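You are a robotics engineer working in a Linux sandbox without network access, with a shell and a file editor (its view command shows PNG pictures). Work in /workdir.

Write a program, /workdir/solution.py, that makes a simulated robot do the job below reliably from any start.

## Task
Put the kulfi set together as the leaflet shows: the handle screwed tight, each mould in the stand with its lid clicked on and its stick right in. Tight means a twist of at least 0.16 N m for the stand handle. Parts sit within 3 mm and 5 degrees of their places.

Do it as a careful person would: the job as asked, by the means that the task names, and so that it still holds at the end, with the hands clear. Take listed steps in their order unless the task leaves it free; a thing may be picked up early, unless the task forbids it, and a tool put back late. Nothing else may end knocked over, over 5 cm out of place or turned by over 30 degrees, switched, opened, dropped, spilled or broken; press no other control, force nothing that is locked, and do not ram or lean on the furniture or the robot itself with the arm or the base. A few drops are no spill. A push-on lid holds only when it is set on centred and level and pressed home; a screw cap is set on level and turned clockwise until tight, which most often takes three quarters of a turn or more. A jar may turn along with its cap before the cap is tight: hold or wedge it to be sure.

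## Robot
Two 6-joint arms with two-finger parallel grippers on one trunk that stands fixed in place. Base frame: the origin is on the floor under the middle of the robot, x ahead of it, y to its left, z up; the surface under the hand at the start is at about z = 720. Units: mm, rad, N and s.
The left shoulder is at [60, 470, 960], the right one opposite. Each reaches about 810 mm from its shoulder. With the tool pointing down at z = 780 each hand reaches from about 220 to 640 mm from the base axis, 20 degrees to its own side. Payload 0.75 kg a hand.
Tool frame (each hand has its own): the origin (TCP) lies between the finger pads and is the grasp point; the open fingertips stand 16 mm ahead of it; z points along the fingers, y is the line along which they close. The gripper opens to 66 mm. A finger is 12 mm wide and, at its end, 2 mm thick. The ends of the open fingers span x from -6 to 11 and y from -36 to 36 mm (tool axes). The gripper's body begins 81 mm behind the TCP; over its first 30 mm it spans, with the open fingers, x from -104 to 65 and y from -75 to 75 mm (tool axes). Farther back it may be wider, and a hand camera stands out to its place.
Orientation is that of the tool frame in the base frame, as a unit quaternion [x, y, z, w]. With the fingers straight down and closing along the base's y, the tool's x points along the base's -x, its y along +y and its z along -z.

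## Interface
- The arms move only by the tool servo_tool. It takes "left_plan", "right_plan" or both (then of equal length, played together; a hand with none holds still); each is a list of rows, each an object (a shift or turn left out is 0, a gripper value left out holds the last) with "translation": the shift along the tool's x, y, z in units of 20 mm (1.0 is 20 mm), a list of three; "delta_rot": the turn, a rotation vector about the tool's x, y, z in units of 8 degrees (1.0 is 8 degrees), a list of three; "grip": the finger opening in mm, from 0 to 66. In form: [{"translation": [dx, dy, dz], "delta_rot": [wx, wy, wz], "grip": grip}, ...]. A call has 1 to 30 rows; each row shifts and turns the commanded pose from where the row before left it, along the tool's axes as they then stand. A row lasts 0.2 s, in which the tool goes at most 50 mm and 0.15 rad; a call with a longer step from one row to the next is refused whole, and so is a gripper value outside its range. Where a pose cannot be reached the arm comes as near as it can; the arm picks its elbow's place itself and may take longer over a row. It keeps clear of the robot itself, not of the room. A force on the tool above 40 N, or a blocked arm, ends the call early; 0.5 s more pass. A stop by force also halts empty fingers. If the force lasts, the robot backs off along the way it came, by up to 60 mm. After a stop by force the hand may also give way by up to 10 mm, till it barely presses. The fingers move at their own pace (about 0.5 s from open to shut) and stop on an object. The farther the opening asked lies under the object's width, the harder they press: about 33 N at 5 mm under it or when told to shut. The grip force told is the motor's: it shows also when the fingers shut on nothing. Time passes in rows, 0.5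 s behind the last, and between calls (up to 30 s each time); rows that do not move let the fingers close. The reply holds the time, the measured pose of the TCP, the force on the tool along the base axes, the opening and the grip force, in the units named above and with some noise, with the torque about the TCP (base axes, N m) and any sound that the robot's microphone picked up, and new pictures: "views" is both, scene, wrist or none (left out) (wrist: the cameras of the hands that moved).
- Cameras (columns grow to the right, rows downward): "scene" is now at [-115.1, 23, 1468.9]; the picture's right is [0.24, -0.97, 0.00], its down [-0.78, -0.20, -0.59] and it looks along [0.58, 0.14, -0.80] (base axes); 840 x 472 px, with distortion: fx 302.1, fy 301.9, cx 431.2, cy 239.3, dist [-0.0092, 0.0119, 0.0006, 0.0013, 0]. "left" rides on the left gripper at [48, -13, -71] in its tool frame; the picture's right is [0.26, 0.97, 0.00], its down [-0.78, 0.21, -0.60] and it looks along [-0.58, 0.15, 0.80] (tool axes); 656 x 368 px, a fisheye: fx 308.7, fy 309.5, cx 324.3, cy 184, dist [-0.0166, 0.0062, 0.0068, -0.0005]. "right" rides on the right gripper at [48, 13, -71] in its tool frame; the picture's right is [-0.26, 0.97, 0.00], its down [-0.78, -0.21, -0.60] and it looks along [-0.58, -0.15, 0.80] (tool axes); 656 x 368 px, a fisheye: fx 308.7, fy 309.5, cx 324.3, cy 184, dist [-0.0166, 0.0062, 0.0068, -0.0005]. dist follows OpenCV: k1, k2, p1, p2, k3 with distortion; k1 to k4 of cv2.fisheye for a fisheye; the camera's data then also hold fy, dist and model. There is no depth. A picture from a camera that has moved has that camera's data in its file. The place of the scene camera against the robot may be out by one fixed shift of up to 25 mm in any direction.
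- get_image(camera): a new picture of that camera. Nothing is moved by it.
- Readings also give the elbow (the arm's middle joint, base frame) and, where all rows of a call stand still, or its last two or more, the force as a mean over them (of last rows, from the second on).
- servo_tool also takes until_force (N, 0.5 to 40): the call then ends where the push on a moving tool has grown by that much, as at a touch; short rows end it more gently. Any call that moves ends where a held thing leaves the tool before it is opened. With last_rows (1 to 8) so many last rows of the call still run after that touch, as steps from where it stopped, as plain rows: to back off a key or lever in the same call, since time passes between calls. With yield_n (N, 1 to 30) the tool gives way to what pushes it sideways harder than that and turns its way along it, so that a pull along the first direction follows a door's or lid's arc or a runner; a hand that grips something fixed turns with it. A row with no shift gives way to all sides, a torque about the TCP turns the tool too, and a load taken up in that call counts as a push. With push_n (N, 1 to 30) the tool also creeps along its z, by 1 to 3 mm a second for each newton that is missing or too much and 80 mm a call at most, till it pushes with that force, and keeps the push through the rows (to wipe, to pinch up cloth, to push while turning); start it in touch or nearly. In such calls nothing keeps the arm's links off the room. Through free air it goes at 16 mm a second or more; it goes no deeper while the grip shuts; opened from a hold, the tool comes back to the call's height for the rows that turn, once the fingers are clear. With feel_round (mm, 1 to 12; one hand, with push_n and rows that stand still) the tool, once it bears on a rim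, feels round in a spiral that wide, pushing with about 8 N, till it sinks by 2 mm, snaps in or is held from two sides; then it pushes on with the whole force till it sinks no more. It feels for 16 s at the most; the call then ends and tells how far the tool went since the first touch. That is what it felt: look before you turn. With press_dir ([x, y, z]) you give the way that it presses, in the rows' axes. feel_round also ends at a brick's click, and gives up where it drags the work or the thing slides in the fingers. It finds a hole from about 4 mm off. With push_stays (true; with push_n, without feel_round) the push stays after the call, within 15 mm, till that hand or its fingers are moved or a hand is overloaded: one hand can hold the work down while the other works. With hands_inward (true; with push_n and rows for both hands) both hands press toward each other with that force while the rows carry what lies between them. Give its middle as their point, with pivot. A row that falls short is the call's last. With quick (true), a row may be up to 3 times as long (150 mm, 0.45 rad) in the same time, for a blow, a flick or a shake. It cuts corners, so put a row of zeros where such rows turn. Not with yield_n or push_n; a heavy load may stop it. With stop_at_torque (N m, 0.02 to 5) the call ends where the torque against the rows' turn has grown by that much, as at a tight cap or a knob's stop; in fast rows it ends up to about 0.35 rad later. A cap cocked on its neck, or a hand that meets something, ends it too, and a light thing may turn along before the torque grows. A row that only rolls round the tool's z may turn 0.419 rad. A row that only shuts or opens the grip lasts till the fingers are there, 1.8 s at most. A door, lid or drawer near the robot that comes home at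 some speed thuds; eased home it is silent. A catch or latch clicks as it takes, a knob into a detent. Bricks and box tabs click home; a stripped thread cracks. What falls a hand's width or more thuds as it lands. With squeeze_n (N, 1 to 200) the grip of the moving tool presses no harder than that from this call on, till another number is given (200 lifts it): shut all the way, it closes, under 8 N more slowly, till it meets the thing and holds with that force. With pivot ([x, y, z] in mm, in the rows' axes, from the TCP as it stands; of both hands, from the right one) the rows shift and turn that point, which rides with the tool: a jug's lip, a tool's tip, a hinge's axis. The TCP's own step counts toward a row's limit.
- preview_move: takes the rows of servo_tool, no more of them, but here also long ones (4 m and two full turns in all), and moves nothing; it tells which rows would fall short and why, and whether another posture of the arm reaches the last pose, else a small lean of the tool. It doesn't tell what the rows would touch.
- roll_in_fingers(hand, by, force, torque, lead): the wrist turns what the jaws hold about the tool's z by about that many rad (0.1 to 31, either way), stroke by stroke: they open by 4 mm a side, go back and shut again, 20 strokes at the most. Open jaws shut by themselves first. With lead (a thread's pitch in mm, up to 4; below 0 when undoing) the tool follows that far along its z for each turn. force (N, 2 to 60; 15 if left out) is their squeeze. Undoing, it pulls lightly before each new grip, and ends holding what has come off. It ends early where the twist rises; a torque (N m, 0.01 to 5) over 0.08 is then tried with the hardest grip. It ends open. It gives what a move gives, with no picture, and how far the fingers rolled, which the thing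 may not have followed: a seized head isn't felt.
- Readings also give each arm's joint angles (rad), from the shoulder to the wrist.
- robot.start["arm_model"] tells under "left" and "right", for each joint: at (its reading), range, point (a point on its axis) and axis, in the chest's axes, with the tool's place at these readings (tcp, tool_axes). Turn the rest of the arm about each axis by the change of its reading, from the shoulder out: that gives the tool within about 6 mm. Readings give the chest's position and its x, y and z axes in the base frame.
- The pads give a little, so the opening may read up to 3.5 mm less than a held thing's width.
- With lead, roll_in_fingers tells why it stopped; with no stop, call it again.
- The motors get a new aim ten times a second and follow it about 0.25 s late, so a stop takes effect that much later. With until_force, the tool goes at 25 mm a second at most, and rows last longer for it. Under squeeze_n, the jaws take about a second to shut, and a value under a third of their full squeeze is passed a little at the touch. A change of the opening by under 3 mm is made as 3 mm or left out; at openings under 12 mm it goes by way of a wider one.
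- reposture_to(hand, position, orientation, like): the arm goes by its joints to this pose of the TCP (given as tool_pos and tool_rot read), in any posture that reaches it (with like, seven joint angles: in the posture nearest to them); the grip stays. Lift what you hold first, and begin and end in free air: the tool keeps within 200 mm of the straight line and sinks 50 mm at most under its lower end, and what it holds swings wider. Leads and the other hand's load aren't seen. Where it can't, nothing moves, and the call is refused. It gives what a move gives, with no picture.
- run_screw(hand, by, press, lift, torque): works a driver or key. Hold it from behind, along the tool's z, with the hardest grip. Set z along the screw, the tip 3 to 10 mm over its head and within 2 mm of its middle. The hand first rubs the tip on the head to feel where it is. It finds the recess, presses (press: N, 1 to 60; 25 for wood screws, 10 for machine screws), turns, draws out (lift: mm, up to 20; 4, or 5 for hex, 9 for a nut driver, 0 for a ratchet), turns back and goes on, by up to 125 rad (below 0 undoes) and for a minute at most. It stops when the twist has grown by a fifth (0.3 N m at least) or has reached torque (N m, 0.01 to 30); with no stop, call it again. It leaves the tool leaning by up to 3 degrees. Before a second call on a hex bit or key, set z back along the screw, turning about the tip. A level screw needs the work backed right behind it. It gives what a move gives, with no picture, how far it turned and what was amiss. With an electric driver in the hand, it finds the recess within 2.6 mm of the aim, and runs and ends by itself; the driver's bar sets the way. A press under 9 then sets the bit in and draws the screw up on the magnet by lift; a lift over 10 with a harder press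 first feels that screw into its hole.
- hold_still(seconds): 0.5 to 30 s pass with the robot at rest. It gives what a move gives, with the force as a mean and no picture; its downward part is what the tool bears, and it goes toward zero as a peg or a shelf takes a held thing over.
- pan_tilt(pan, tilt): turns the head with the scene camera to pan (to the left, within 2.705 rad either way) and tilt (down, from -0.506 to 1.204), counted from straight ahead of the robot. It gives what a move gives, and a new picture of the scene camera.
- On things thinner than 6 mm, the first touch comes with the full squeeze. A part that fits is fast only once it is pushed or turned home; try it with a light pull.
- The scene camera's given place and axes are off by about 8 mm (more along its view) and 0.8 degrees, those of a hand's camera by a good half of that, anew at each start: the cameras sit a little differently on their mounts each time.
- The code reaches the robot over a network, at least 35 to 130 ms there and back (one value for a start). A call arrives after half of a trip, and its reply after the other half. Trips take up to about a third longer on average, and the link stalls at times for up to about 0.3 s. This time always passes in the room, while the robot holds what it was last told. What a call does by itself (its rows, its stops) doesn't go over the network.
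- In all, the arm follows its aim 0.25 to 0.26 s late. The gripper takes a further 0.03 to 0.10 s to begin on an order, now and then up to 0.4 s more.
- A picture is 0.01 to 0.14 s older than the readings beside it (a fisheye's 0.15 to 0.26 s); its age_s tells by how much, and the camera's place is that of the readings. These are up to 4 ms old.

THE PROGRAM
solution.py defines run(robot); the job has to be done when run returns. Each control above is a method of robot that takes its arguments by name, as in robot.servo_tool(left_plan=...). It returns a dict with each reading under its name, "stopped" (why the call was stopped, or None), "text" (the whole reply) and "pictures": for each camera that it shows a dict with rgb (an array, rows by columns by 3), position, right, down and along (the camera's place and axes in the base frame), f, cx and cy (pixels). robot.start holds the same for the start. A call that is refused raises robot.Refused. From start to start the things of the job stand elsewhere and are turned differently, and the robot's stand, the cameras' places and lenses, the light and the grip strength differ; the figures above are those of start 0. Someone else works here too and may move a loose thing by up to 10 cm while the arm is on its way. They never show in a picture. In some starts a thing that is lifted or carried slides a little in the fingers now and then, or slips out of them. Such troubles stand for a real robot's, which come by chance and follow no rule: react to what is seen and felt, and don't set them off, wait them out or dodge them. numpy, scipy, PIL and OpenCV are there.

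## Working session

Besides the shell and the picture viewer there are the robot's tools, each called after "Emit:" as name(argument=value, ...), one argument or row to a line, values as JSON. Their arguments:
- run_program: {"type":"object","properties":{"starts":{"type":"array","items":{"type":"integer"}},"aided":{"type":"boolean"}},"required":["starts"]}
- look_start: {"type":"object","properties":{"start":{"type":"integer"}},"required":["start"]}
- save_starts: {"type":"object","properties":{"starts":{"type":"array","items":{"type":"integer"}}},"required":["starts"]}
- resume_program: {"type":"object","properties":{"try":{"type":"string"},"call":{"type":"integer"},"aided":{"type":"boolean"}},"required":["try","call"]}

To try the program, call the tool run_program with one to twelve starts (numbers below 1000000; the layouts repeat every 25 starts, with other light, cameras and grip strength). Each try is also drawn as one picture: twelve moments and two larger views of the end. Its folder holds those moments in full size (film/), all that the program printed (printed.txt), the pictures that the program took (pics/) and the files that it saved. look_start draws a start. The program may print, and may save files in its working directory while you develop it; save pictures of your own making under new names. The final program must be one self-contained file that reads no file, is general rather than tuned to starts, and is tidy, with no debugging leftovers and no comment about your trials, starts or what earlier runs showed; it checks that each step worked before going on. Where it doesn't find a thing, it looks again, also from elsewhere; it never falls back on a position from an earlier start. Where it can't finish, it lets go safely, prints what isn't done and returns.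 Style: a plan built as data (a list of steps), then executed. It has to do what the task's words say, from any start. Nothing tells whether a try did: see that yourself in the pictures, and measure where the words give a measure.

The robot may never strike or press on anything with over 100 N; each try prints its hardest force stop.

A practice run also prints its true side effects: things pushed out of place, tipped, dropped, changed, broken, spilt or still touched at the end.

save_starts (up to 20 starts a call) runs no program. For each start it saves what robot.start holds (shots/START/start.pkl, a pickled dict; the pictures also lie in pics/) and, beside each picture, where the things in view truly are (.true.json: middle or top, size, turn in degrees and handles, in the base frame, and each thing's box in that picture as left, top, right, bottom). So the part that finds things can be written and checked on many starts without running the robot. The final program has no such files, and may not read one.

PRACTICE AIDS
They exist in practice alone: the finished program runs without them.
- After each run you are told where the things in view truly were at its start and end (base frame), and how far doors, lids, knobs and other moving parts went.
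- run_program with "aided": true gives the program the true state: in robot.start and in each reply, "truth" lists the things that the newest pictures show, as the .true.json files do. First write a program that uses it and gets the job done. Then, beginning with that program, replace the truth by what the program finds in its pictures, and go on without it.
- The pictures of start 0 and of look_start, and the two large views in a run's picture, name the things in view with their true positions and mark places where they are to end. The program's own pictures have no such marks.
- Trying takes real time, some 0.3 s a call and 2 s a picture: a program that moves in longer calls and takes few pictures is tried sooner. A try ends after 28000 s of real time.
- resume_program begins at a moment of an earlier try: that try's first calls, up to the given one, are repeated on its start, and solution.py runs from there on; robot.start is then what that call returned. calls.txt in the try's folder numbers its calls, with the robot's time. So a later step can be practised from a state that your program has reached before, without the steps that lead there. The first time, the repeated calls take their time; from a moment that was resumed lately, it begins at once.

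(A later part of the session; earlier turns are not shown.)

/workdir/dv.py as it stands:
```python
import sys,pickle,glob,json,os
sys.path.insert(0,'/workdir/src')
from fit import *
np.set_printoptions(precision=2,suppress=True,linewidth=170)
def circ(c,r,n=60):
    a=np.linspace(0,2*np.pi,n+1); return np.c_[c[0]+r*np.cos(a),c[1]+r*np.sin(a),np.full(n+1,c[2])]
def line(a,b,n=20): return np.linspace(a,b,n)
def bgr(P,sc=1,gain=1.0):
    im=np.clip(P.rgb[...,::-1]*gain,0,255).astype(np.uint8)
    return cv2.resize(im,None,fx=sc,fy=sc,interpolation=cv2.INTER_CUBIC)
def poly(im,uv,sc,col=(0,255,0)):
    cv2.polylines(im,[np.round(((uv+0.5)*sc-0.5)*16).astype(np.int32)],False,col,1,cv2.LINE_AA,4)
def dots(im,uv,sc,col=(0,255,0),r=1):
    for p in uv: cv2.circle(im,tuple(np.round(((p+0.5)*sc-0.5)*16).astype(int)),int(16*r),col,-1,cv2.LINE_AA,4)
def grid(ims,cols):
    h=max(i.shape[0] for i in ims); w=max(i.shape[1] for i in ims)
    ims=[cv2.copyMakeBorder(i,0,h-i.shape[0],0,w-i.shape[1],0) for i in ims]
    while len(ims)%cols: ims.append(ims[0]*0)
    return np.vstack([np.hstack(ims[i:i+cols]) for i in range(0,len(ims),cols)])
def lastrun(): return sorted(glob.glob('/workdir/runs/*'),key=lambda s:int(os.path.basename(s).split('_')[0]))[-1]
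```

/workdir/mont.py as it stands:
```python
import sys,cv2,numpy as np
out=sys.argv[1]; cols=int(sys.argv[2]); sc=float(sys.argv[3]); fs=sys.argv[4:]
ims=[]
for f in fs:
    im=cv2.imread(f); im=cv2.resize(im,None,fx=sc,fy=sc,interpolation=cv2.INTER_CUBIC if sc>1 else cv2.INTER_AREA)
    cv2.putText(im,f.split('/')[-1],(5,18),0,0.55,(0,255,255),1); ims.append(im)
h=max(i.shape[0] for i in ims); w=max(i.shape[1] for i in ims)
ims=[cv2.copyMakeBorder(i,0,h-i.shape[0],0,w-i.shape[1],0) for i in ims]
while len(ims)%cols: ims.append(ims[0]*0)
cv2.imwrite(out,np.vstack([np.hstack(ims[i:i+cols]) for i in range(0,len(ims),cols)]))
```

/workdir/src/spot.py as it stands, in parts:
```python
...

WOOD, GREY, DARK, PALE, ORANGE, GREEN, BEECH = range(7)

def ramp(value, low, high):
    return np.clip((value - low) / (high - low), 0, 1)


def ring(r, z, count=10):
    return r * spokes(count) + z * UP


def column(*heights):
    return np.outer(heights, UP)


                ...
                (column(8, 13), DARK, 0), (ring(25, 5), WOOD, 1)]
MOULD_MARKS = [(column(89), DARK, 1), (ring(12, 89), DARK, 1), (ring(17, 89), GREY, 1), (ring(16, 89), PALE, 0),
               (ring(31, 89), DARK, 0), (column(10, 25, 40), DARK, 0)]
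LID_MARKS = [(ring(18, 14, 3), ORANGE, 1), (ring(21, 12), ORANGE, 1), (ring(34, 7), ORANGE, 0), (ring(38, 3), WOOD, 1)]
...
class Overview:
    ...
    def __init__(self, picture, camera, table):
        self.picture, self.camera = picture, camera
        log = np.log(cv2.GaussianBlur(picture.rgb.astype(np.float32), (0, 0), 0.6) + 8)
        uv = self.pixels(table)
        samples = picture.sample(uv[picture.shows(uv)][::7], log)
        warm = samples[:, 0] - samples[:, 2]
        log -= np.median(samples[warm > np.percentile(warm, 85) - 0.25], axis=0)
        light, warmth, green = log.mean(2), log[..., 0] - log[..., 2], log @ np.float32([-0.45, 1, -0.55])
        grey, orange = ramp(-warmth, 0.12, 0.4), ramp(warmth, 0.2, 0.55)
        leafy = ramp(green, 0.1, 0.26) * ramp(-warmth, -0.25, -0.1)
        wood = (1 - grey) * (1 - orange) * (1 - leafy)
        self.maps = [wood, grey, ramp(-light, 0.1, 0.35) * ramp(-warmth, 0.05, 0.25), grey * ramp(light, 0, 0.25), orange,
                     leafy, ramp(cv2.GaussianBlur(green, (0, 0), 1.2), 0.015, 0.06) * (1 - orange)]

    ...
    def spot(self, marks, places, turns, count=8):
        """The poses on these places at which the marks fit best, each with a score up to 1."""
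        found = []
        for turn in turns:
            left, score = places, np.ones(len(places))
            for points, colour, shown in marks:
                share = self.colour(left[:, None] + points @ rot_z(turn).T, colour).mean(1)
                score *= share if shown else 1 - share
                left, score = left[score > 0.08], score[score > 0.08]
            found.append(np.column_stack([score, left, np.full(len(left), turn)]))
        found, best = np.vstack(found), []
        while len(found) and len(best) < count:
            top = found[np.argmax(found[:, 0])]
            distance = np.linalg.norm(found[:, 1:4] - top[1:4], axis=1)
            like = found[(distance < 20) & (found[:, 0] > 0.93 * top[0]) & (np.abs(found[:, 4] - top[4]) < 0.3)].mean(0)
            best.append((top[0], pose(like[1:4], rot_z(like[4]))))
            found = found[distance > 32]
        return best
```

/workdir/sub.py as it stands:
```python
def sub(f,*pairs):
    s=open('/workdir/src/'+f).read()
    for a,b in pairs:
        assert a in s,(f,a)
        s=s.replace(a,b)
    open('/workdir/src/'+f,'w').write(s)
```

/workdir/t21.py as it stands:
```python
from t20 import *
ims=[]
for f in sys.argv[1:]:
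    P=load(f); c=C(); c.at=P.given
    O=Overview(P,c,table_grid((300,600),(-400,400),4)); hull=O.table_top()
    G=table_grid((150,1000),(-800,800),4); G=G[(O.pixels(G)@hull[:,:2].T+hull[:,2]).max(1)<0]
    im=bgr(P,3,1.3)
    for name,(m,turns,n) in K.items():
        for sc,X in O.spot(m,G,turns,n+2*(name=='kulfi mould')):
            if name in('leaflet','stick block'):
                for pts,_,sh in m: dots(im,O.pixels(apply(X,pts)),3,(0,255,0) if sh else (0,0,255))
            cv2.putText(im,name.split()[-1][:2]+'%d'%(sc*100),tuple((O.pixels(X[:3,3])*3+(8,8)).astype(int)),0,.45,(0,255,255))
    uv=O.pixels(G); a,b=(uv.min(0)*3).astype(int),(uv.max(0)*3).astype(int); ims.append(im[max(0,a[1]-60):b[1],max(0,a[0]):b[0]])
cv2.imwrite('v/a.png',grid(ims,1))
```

View /workdir/v/a.png

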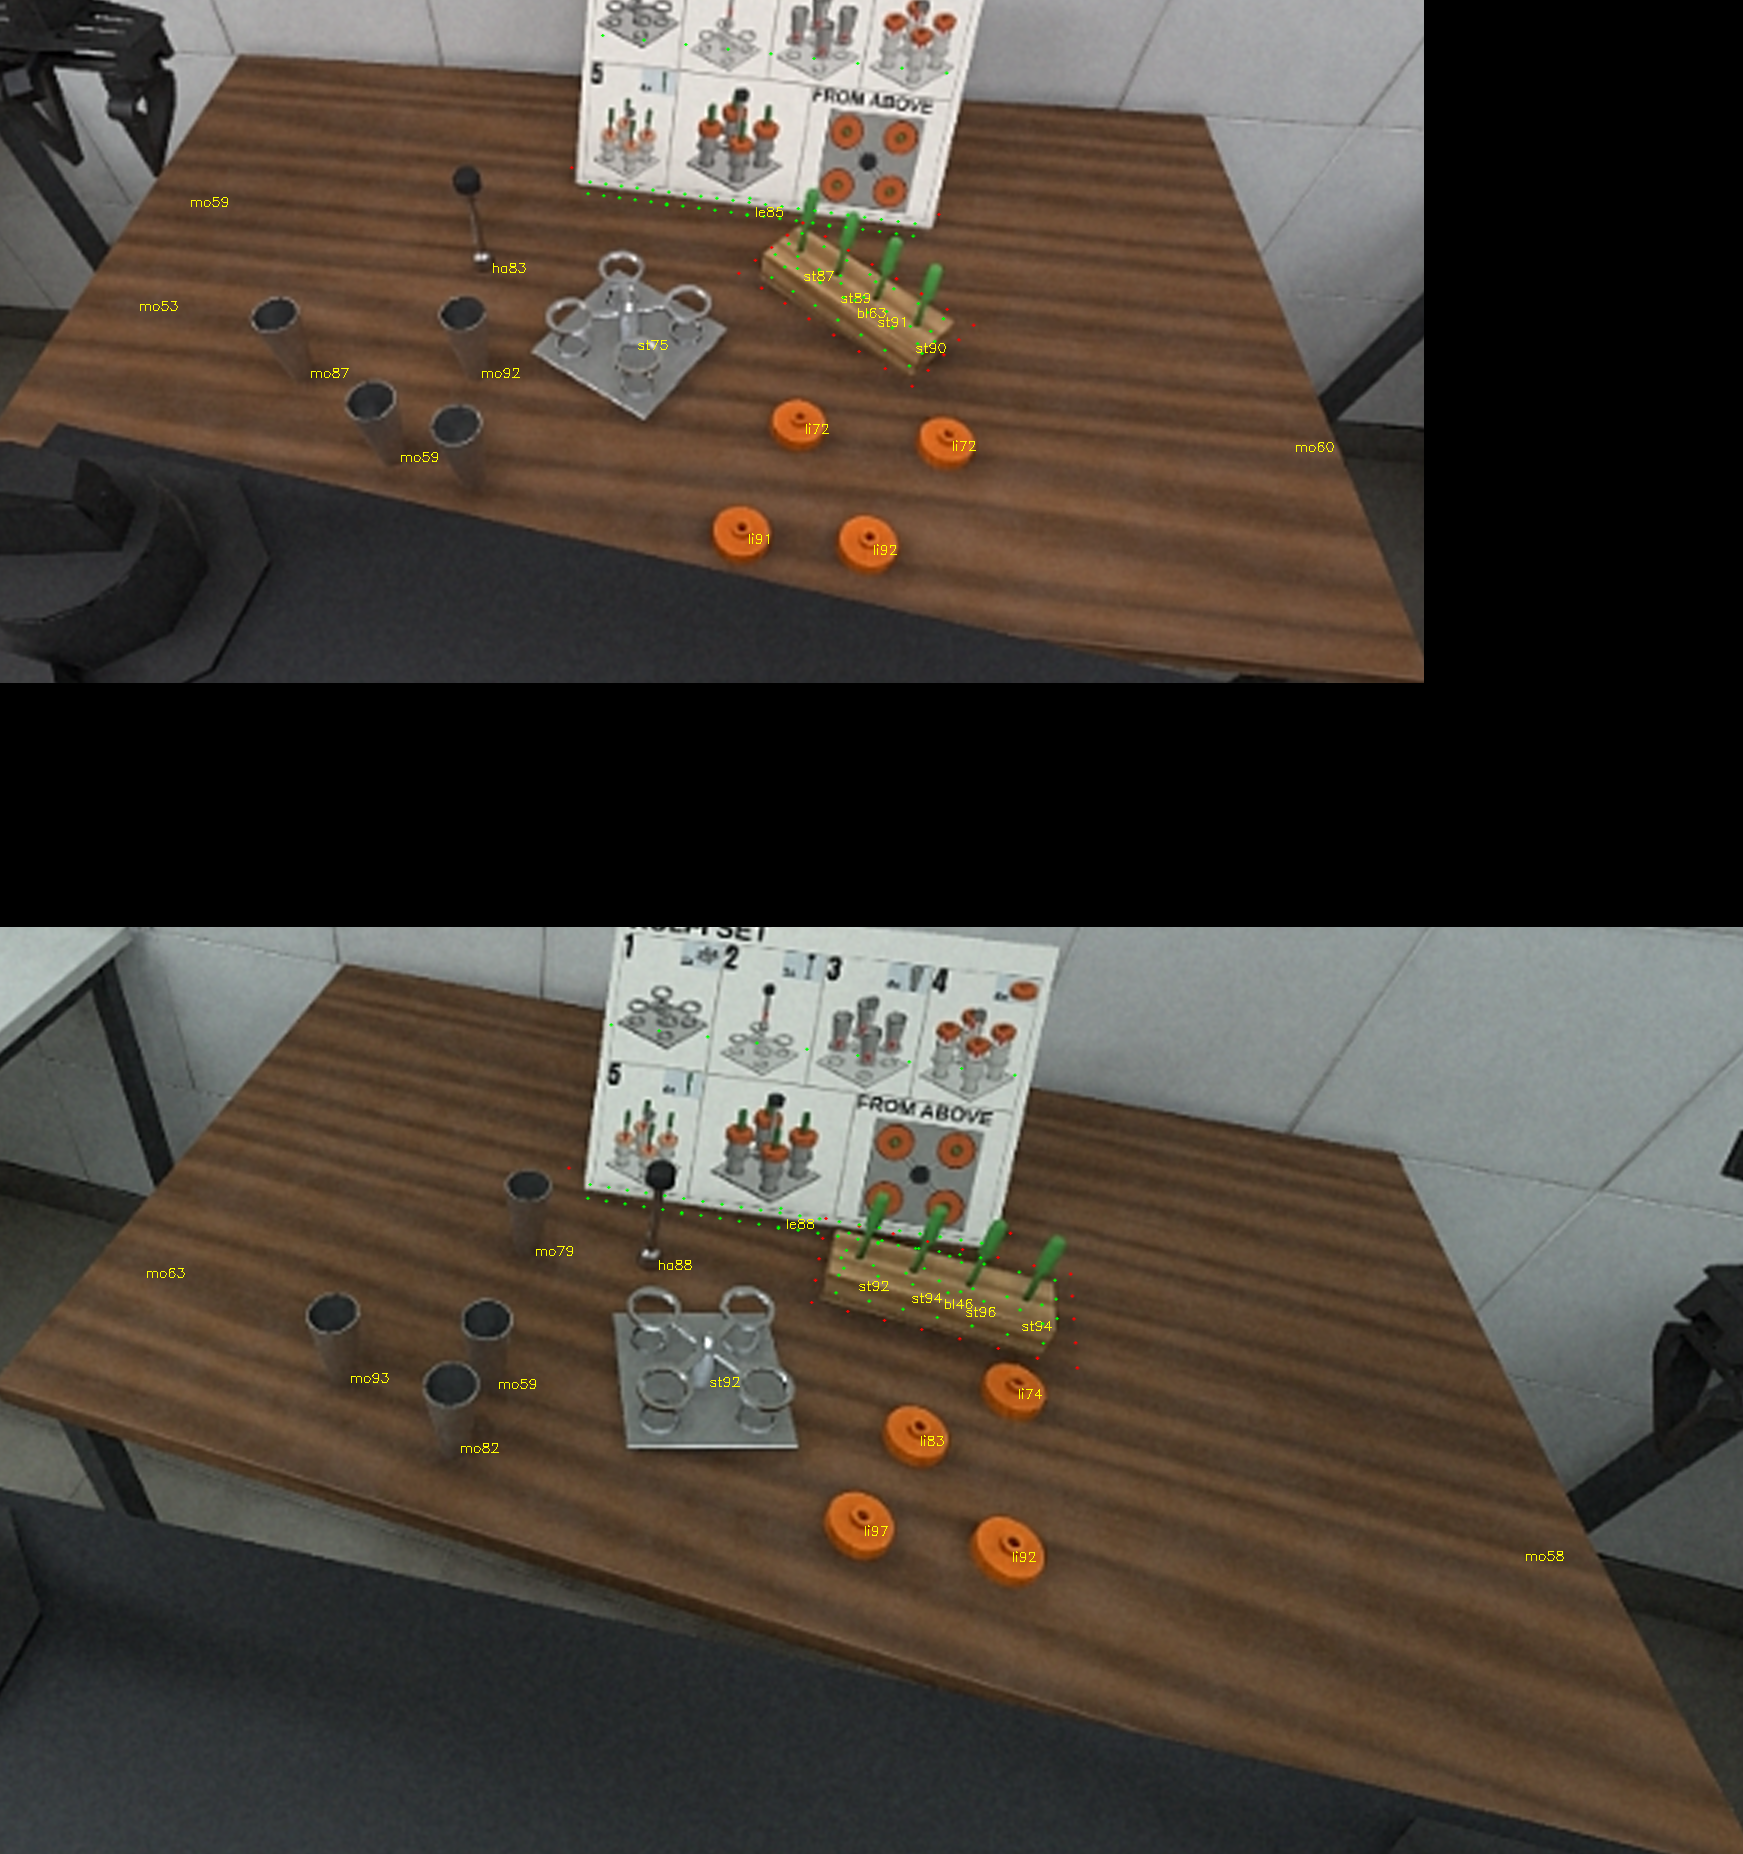

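```bash
cd /workdir && python3 - <<'EOF'
import sys; sys.path.insert(0,'/workdir')
from sub import sub
sub('spot.py',('WOOD, GREY, DARK, PALE, ORANGE, GREEN, BEECH = range(7)','WOOD, GREY, DARK, PALE, ORANGE, GREEN, BEECH, GLINT = range(8)'),
('''MOULD_MARKS = [(column(89), DARK, 1), (ring(12, 89), DARK, 1), (ring(17, 89), GREY, 1), (ring(16, 89), PALE, 0),
               (ring(31, 89), DARK, 0), (column(10, 25, 40), DARK, 0)]''','''MOULD_MARKS = [(column(89), GREY, 1), (ring(10, 89), DARK, 1), (ring(15, 89), GREY, 1), (ring(20.7, 89, 16), GLINT, 1),
               (ring(31, 89), DARK, 0)]'''),
('''0.015, 0.06) * (1 - orange)]''','''0.015, 0.06) * (1 - orange),
                     ramp(cv2.dilate(light - cv2.GaussianBlur(light, (0, 0), 2.0), np.ones((3, 3))), 0.04, 0.11)]'''),
("score *= share if shown else 1 - share","score *= ramp(share if shown else 1 - share, 0.2, 0.95)"),
)
EOF
sed -i 's/.max(1)<0\]/.max(1)<12]/' t20.py t21.py; python3 t20.py | cut -d'|' -f1,3,4,5,6
```

```text
P0 | han: 85/6 43/X | mou: 100/12 100/15 100/6 98/11 62/X | lid: 98/15 97/11 73/6 70/15 11/X | sti: 94/14 94/16 94/12 93/13 18/X 
P7 | han: 97/4 26/X | mou: 100/2 100/2 100/3 100/X 91/2 | lid: 100/2 97/1 89/1 74/3 11/X | sti: 100/2 100/4 99/2 99/2 25/X 
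P14 | han: 87/3 26/X | mou: 100/6 100/7 100/10 100/7 66/X | lid: 100/5 94/7 91/6 87/4 9/X | sti: 100/5 99/3 97/2 97/1 18/X 
25 | han: 64/2 15/X | mou: 100/4 100/2 99/5 95/7 57/X | lid: 100/4 100/6 97/3 83/5 9/X | sti: 98/7 95/7 93/8 
26 | han: 93/3 45/X | mou: 100/4 100/7 100/2 93/6 64/X | lid: 100/5 95/5 90/3 71/2 8/X | sti: 100/4 97/4 94/5 93/4 28/X 
27 | han: 37/2 31/X | mou: 100/0 100/1 100/1 94/1 48/X | lid: 100/2 93/1 91/2 90/2 8/X | sti: 97/8 97/5 93/5 91/4 
28 | han: 56/2 11/X | mou: 100/3 100/4 100/5 71/X 66/X | lid: 96/2 96/2 93/1 78/3 10/X | sti: 100/2 98/3 97/2 81/14 21/X 
29 | han: 9/X 9/X | mou: 100/4 99/6 90/5 70/0 63/X | lid: 99/8 92/9 76/5 74/4 11/X | sti: 95/13 94/8 94/7 91/11 17/X 
30 | han: 66/4 34/X | mou: 100/3 100/6 100/5 91/4 57/X | lid: 100/6 100/6 92/5 81/6 11/X | sti: 100/5 99/6 98/4 98/3 30/X 
31 | han: 38/X 32/X | mou: 100/21 99/21 88/6 80/X 75/14 | lid: 96/4 91/2 85/3 66/4 11/X | sti: 100/10 100/8 100/14 87/10 29/X 
32 | han: 21/X 18/X | mou: 100/11 100/13 100/10 63/X 54/X | lid: 94/2 85/7 79/5 58/16 20/17 | sti: 100/16 100/13 100/14 98/7 23/X 
33 | han: 11/X 10/X | mou: 100/3 100/3 100/3 72/X 60/6 | lid: 100/6 100/3 96/8 95/5 9/X | sti: 100/7 100/10 96/8 94/10 17/X 
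34 | han: 61/5 37/X | mou: 100/3 100/5 100/6 90/6 75/X | lid: 100/6 84/6 83/9 82/6 11/24 | sti: 100/12 99/11 97/13 97/12 23/X 
35 | han: 39/X 33/X | mou: 100/5 100/6 100/2 100/4 71/X | lid: 89/11 80/7 80/8 71/10 11/X | sti: 99/11 99/12 98/10 96/16 15/X 
36 | han: 46/9 17/X | mou: 100/2 100/1 100/1 100/2 71/X | lid: 90/5 88/5 81/7 75/6 11/X | sti: 100/6 96/8 85/5 23/X 18/X 
37 | han: 53/15 37/X | mou: 100/9 100/11 98/12 70/X 54/X | lid: 100/6 94/9 73/10 68/10 12/23 | sti: 99/23 97/21 94/17 40/X 13/X 
38 | han: 40/X 31/X | mou: 100/3 100/13 97/3 80/4 74/X | lid: 97/8 93/7 83/6 80/7 10/X | sti: 100/8 98/11 97/7 96/11 30/X 
39 | han: 52/X 19/X | mou: 100/3 100/4 100/7 93/5 73/X | lid: 100/4 97/5 94/6 89/2 10/X | sti: 100/3 100/3 99/1 95/0 27/X 
40 | han: 81/8 36/X | mou: 100/8 100/9 100/10 96/8 57/X | lid: 100/6 84/7 76/4 70/7 11/X | sti: 98/12 97/17 96/7 93/14 25/X 
41 | han: 20/X 18/X | mou: 100/19 100/12 99/19 91/14 56/X | lid: 68/8 62/12 58/13 51/18 13/14 | sti: 97/X 96/22 94/23 85/24 17/X 
42 | han: 97/5 37/X | mou: 100/4 100/10 99/3 85/X 71/X | lid: 100/9 100/6 97/4 89/8 10/X | sti: 100/7 100/6 100/6 58/6 34/X 
43 | han: 31/X 13/X | mou: 100/4 100/1 100/4 100/5 60/X | lid: 100/3 91/4 85/3 79/2 9/X | sti: 99/1 98/4 94/3 14/X 14/X 
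44 | han: 30/X 28/X | mou: 100/6 100/7 96/12 79/4 69/X | lid: 98/13 96/12 80/12 78/9 11/X | sti: 100/11 100/10 99/8 94/5 41/X 
```

```bash
cd /workdir && python3 mont.py v/a.png 2 0.6 runs/017_start14/o0339_right.jpg runs/017_start14/o0342_right.jpg runs/017_start7/o0291_left.jpg runs/017_start0/o0405_right.jpg runs/017_start0/o0432_left.jpg runs/017_start0/o0007_right.jpg
```

```text
(no output)
```

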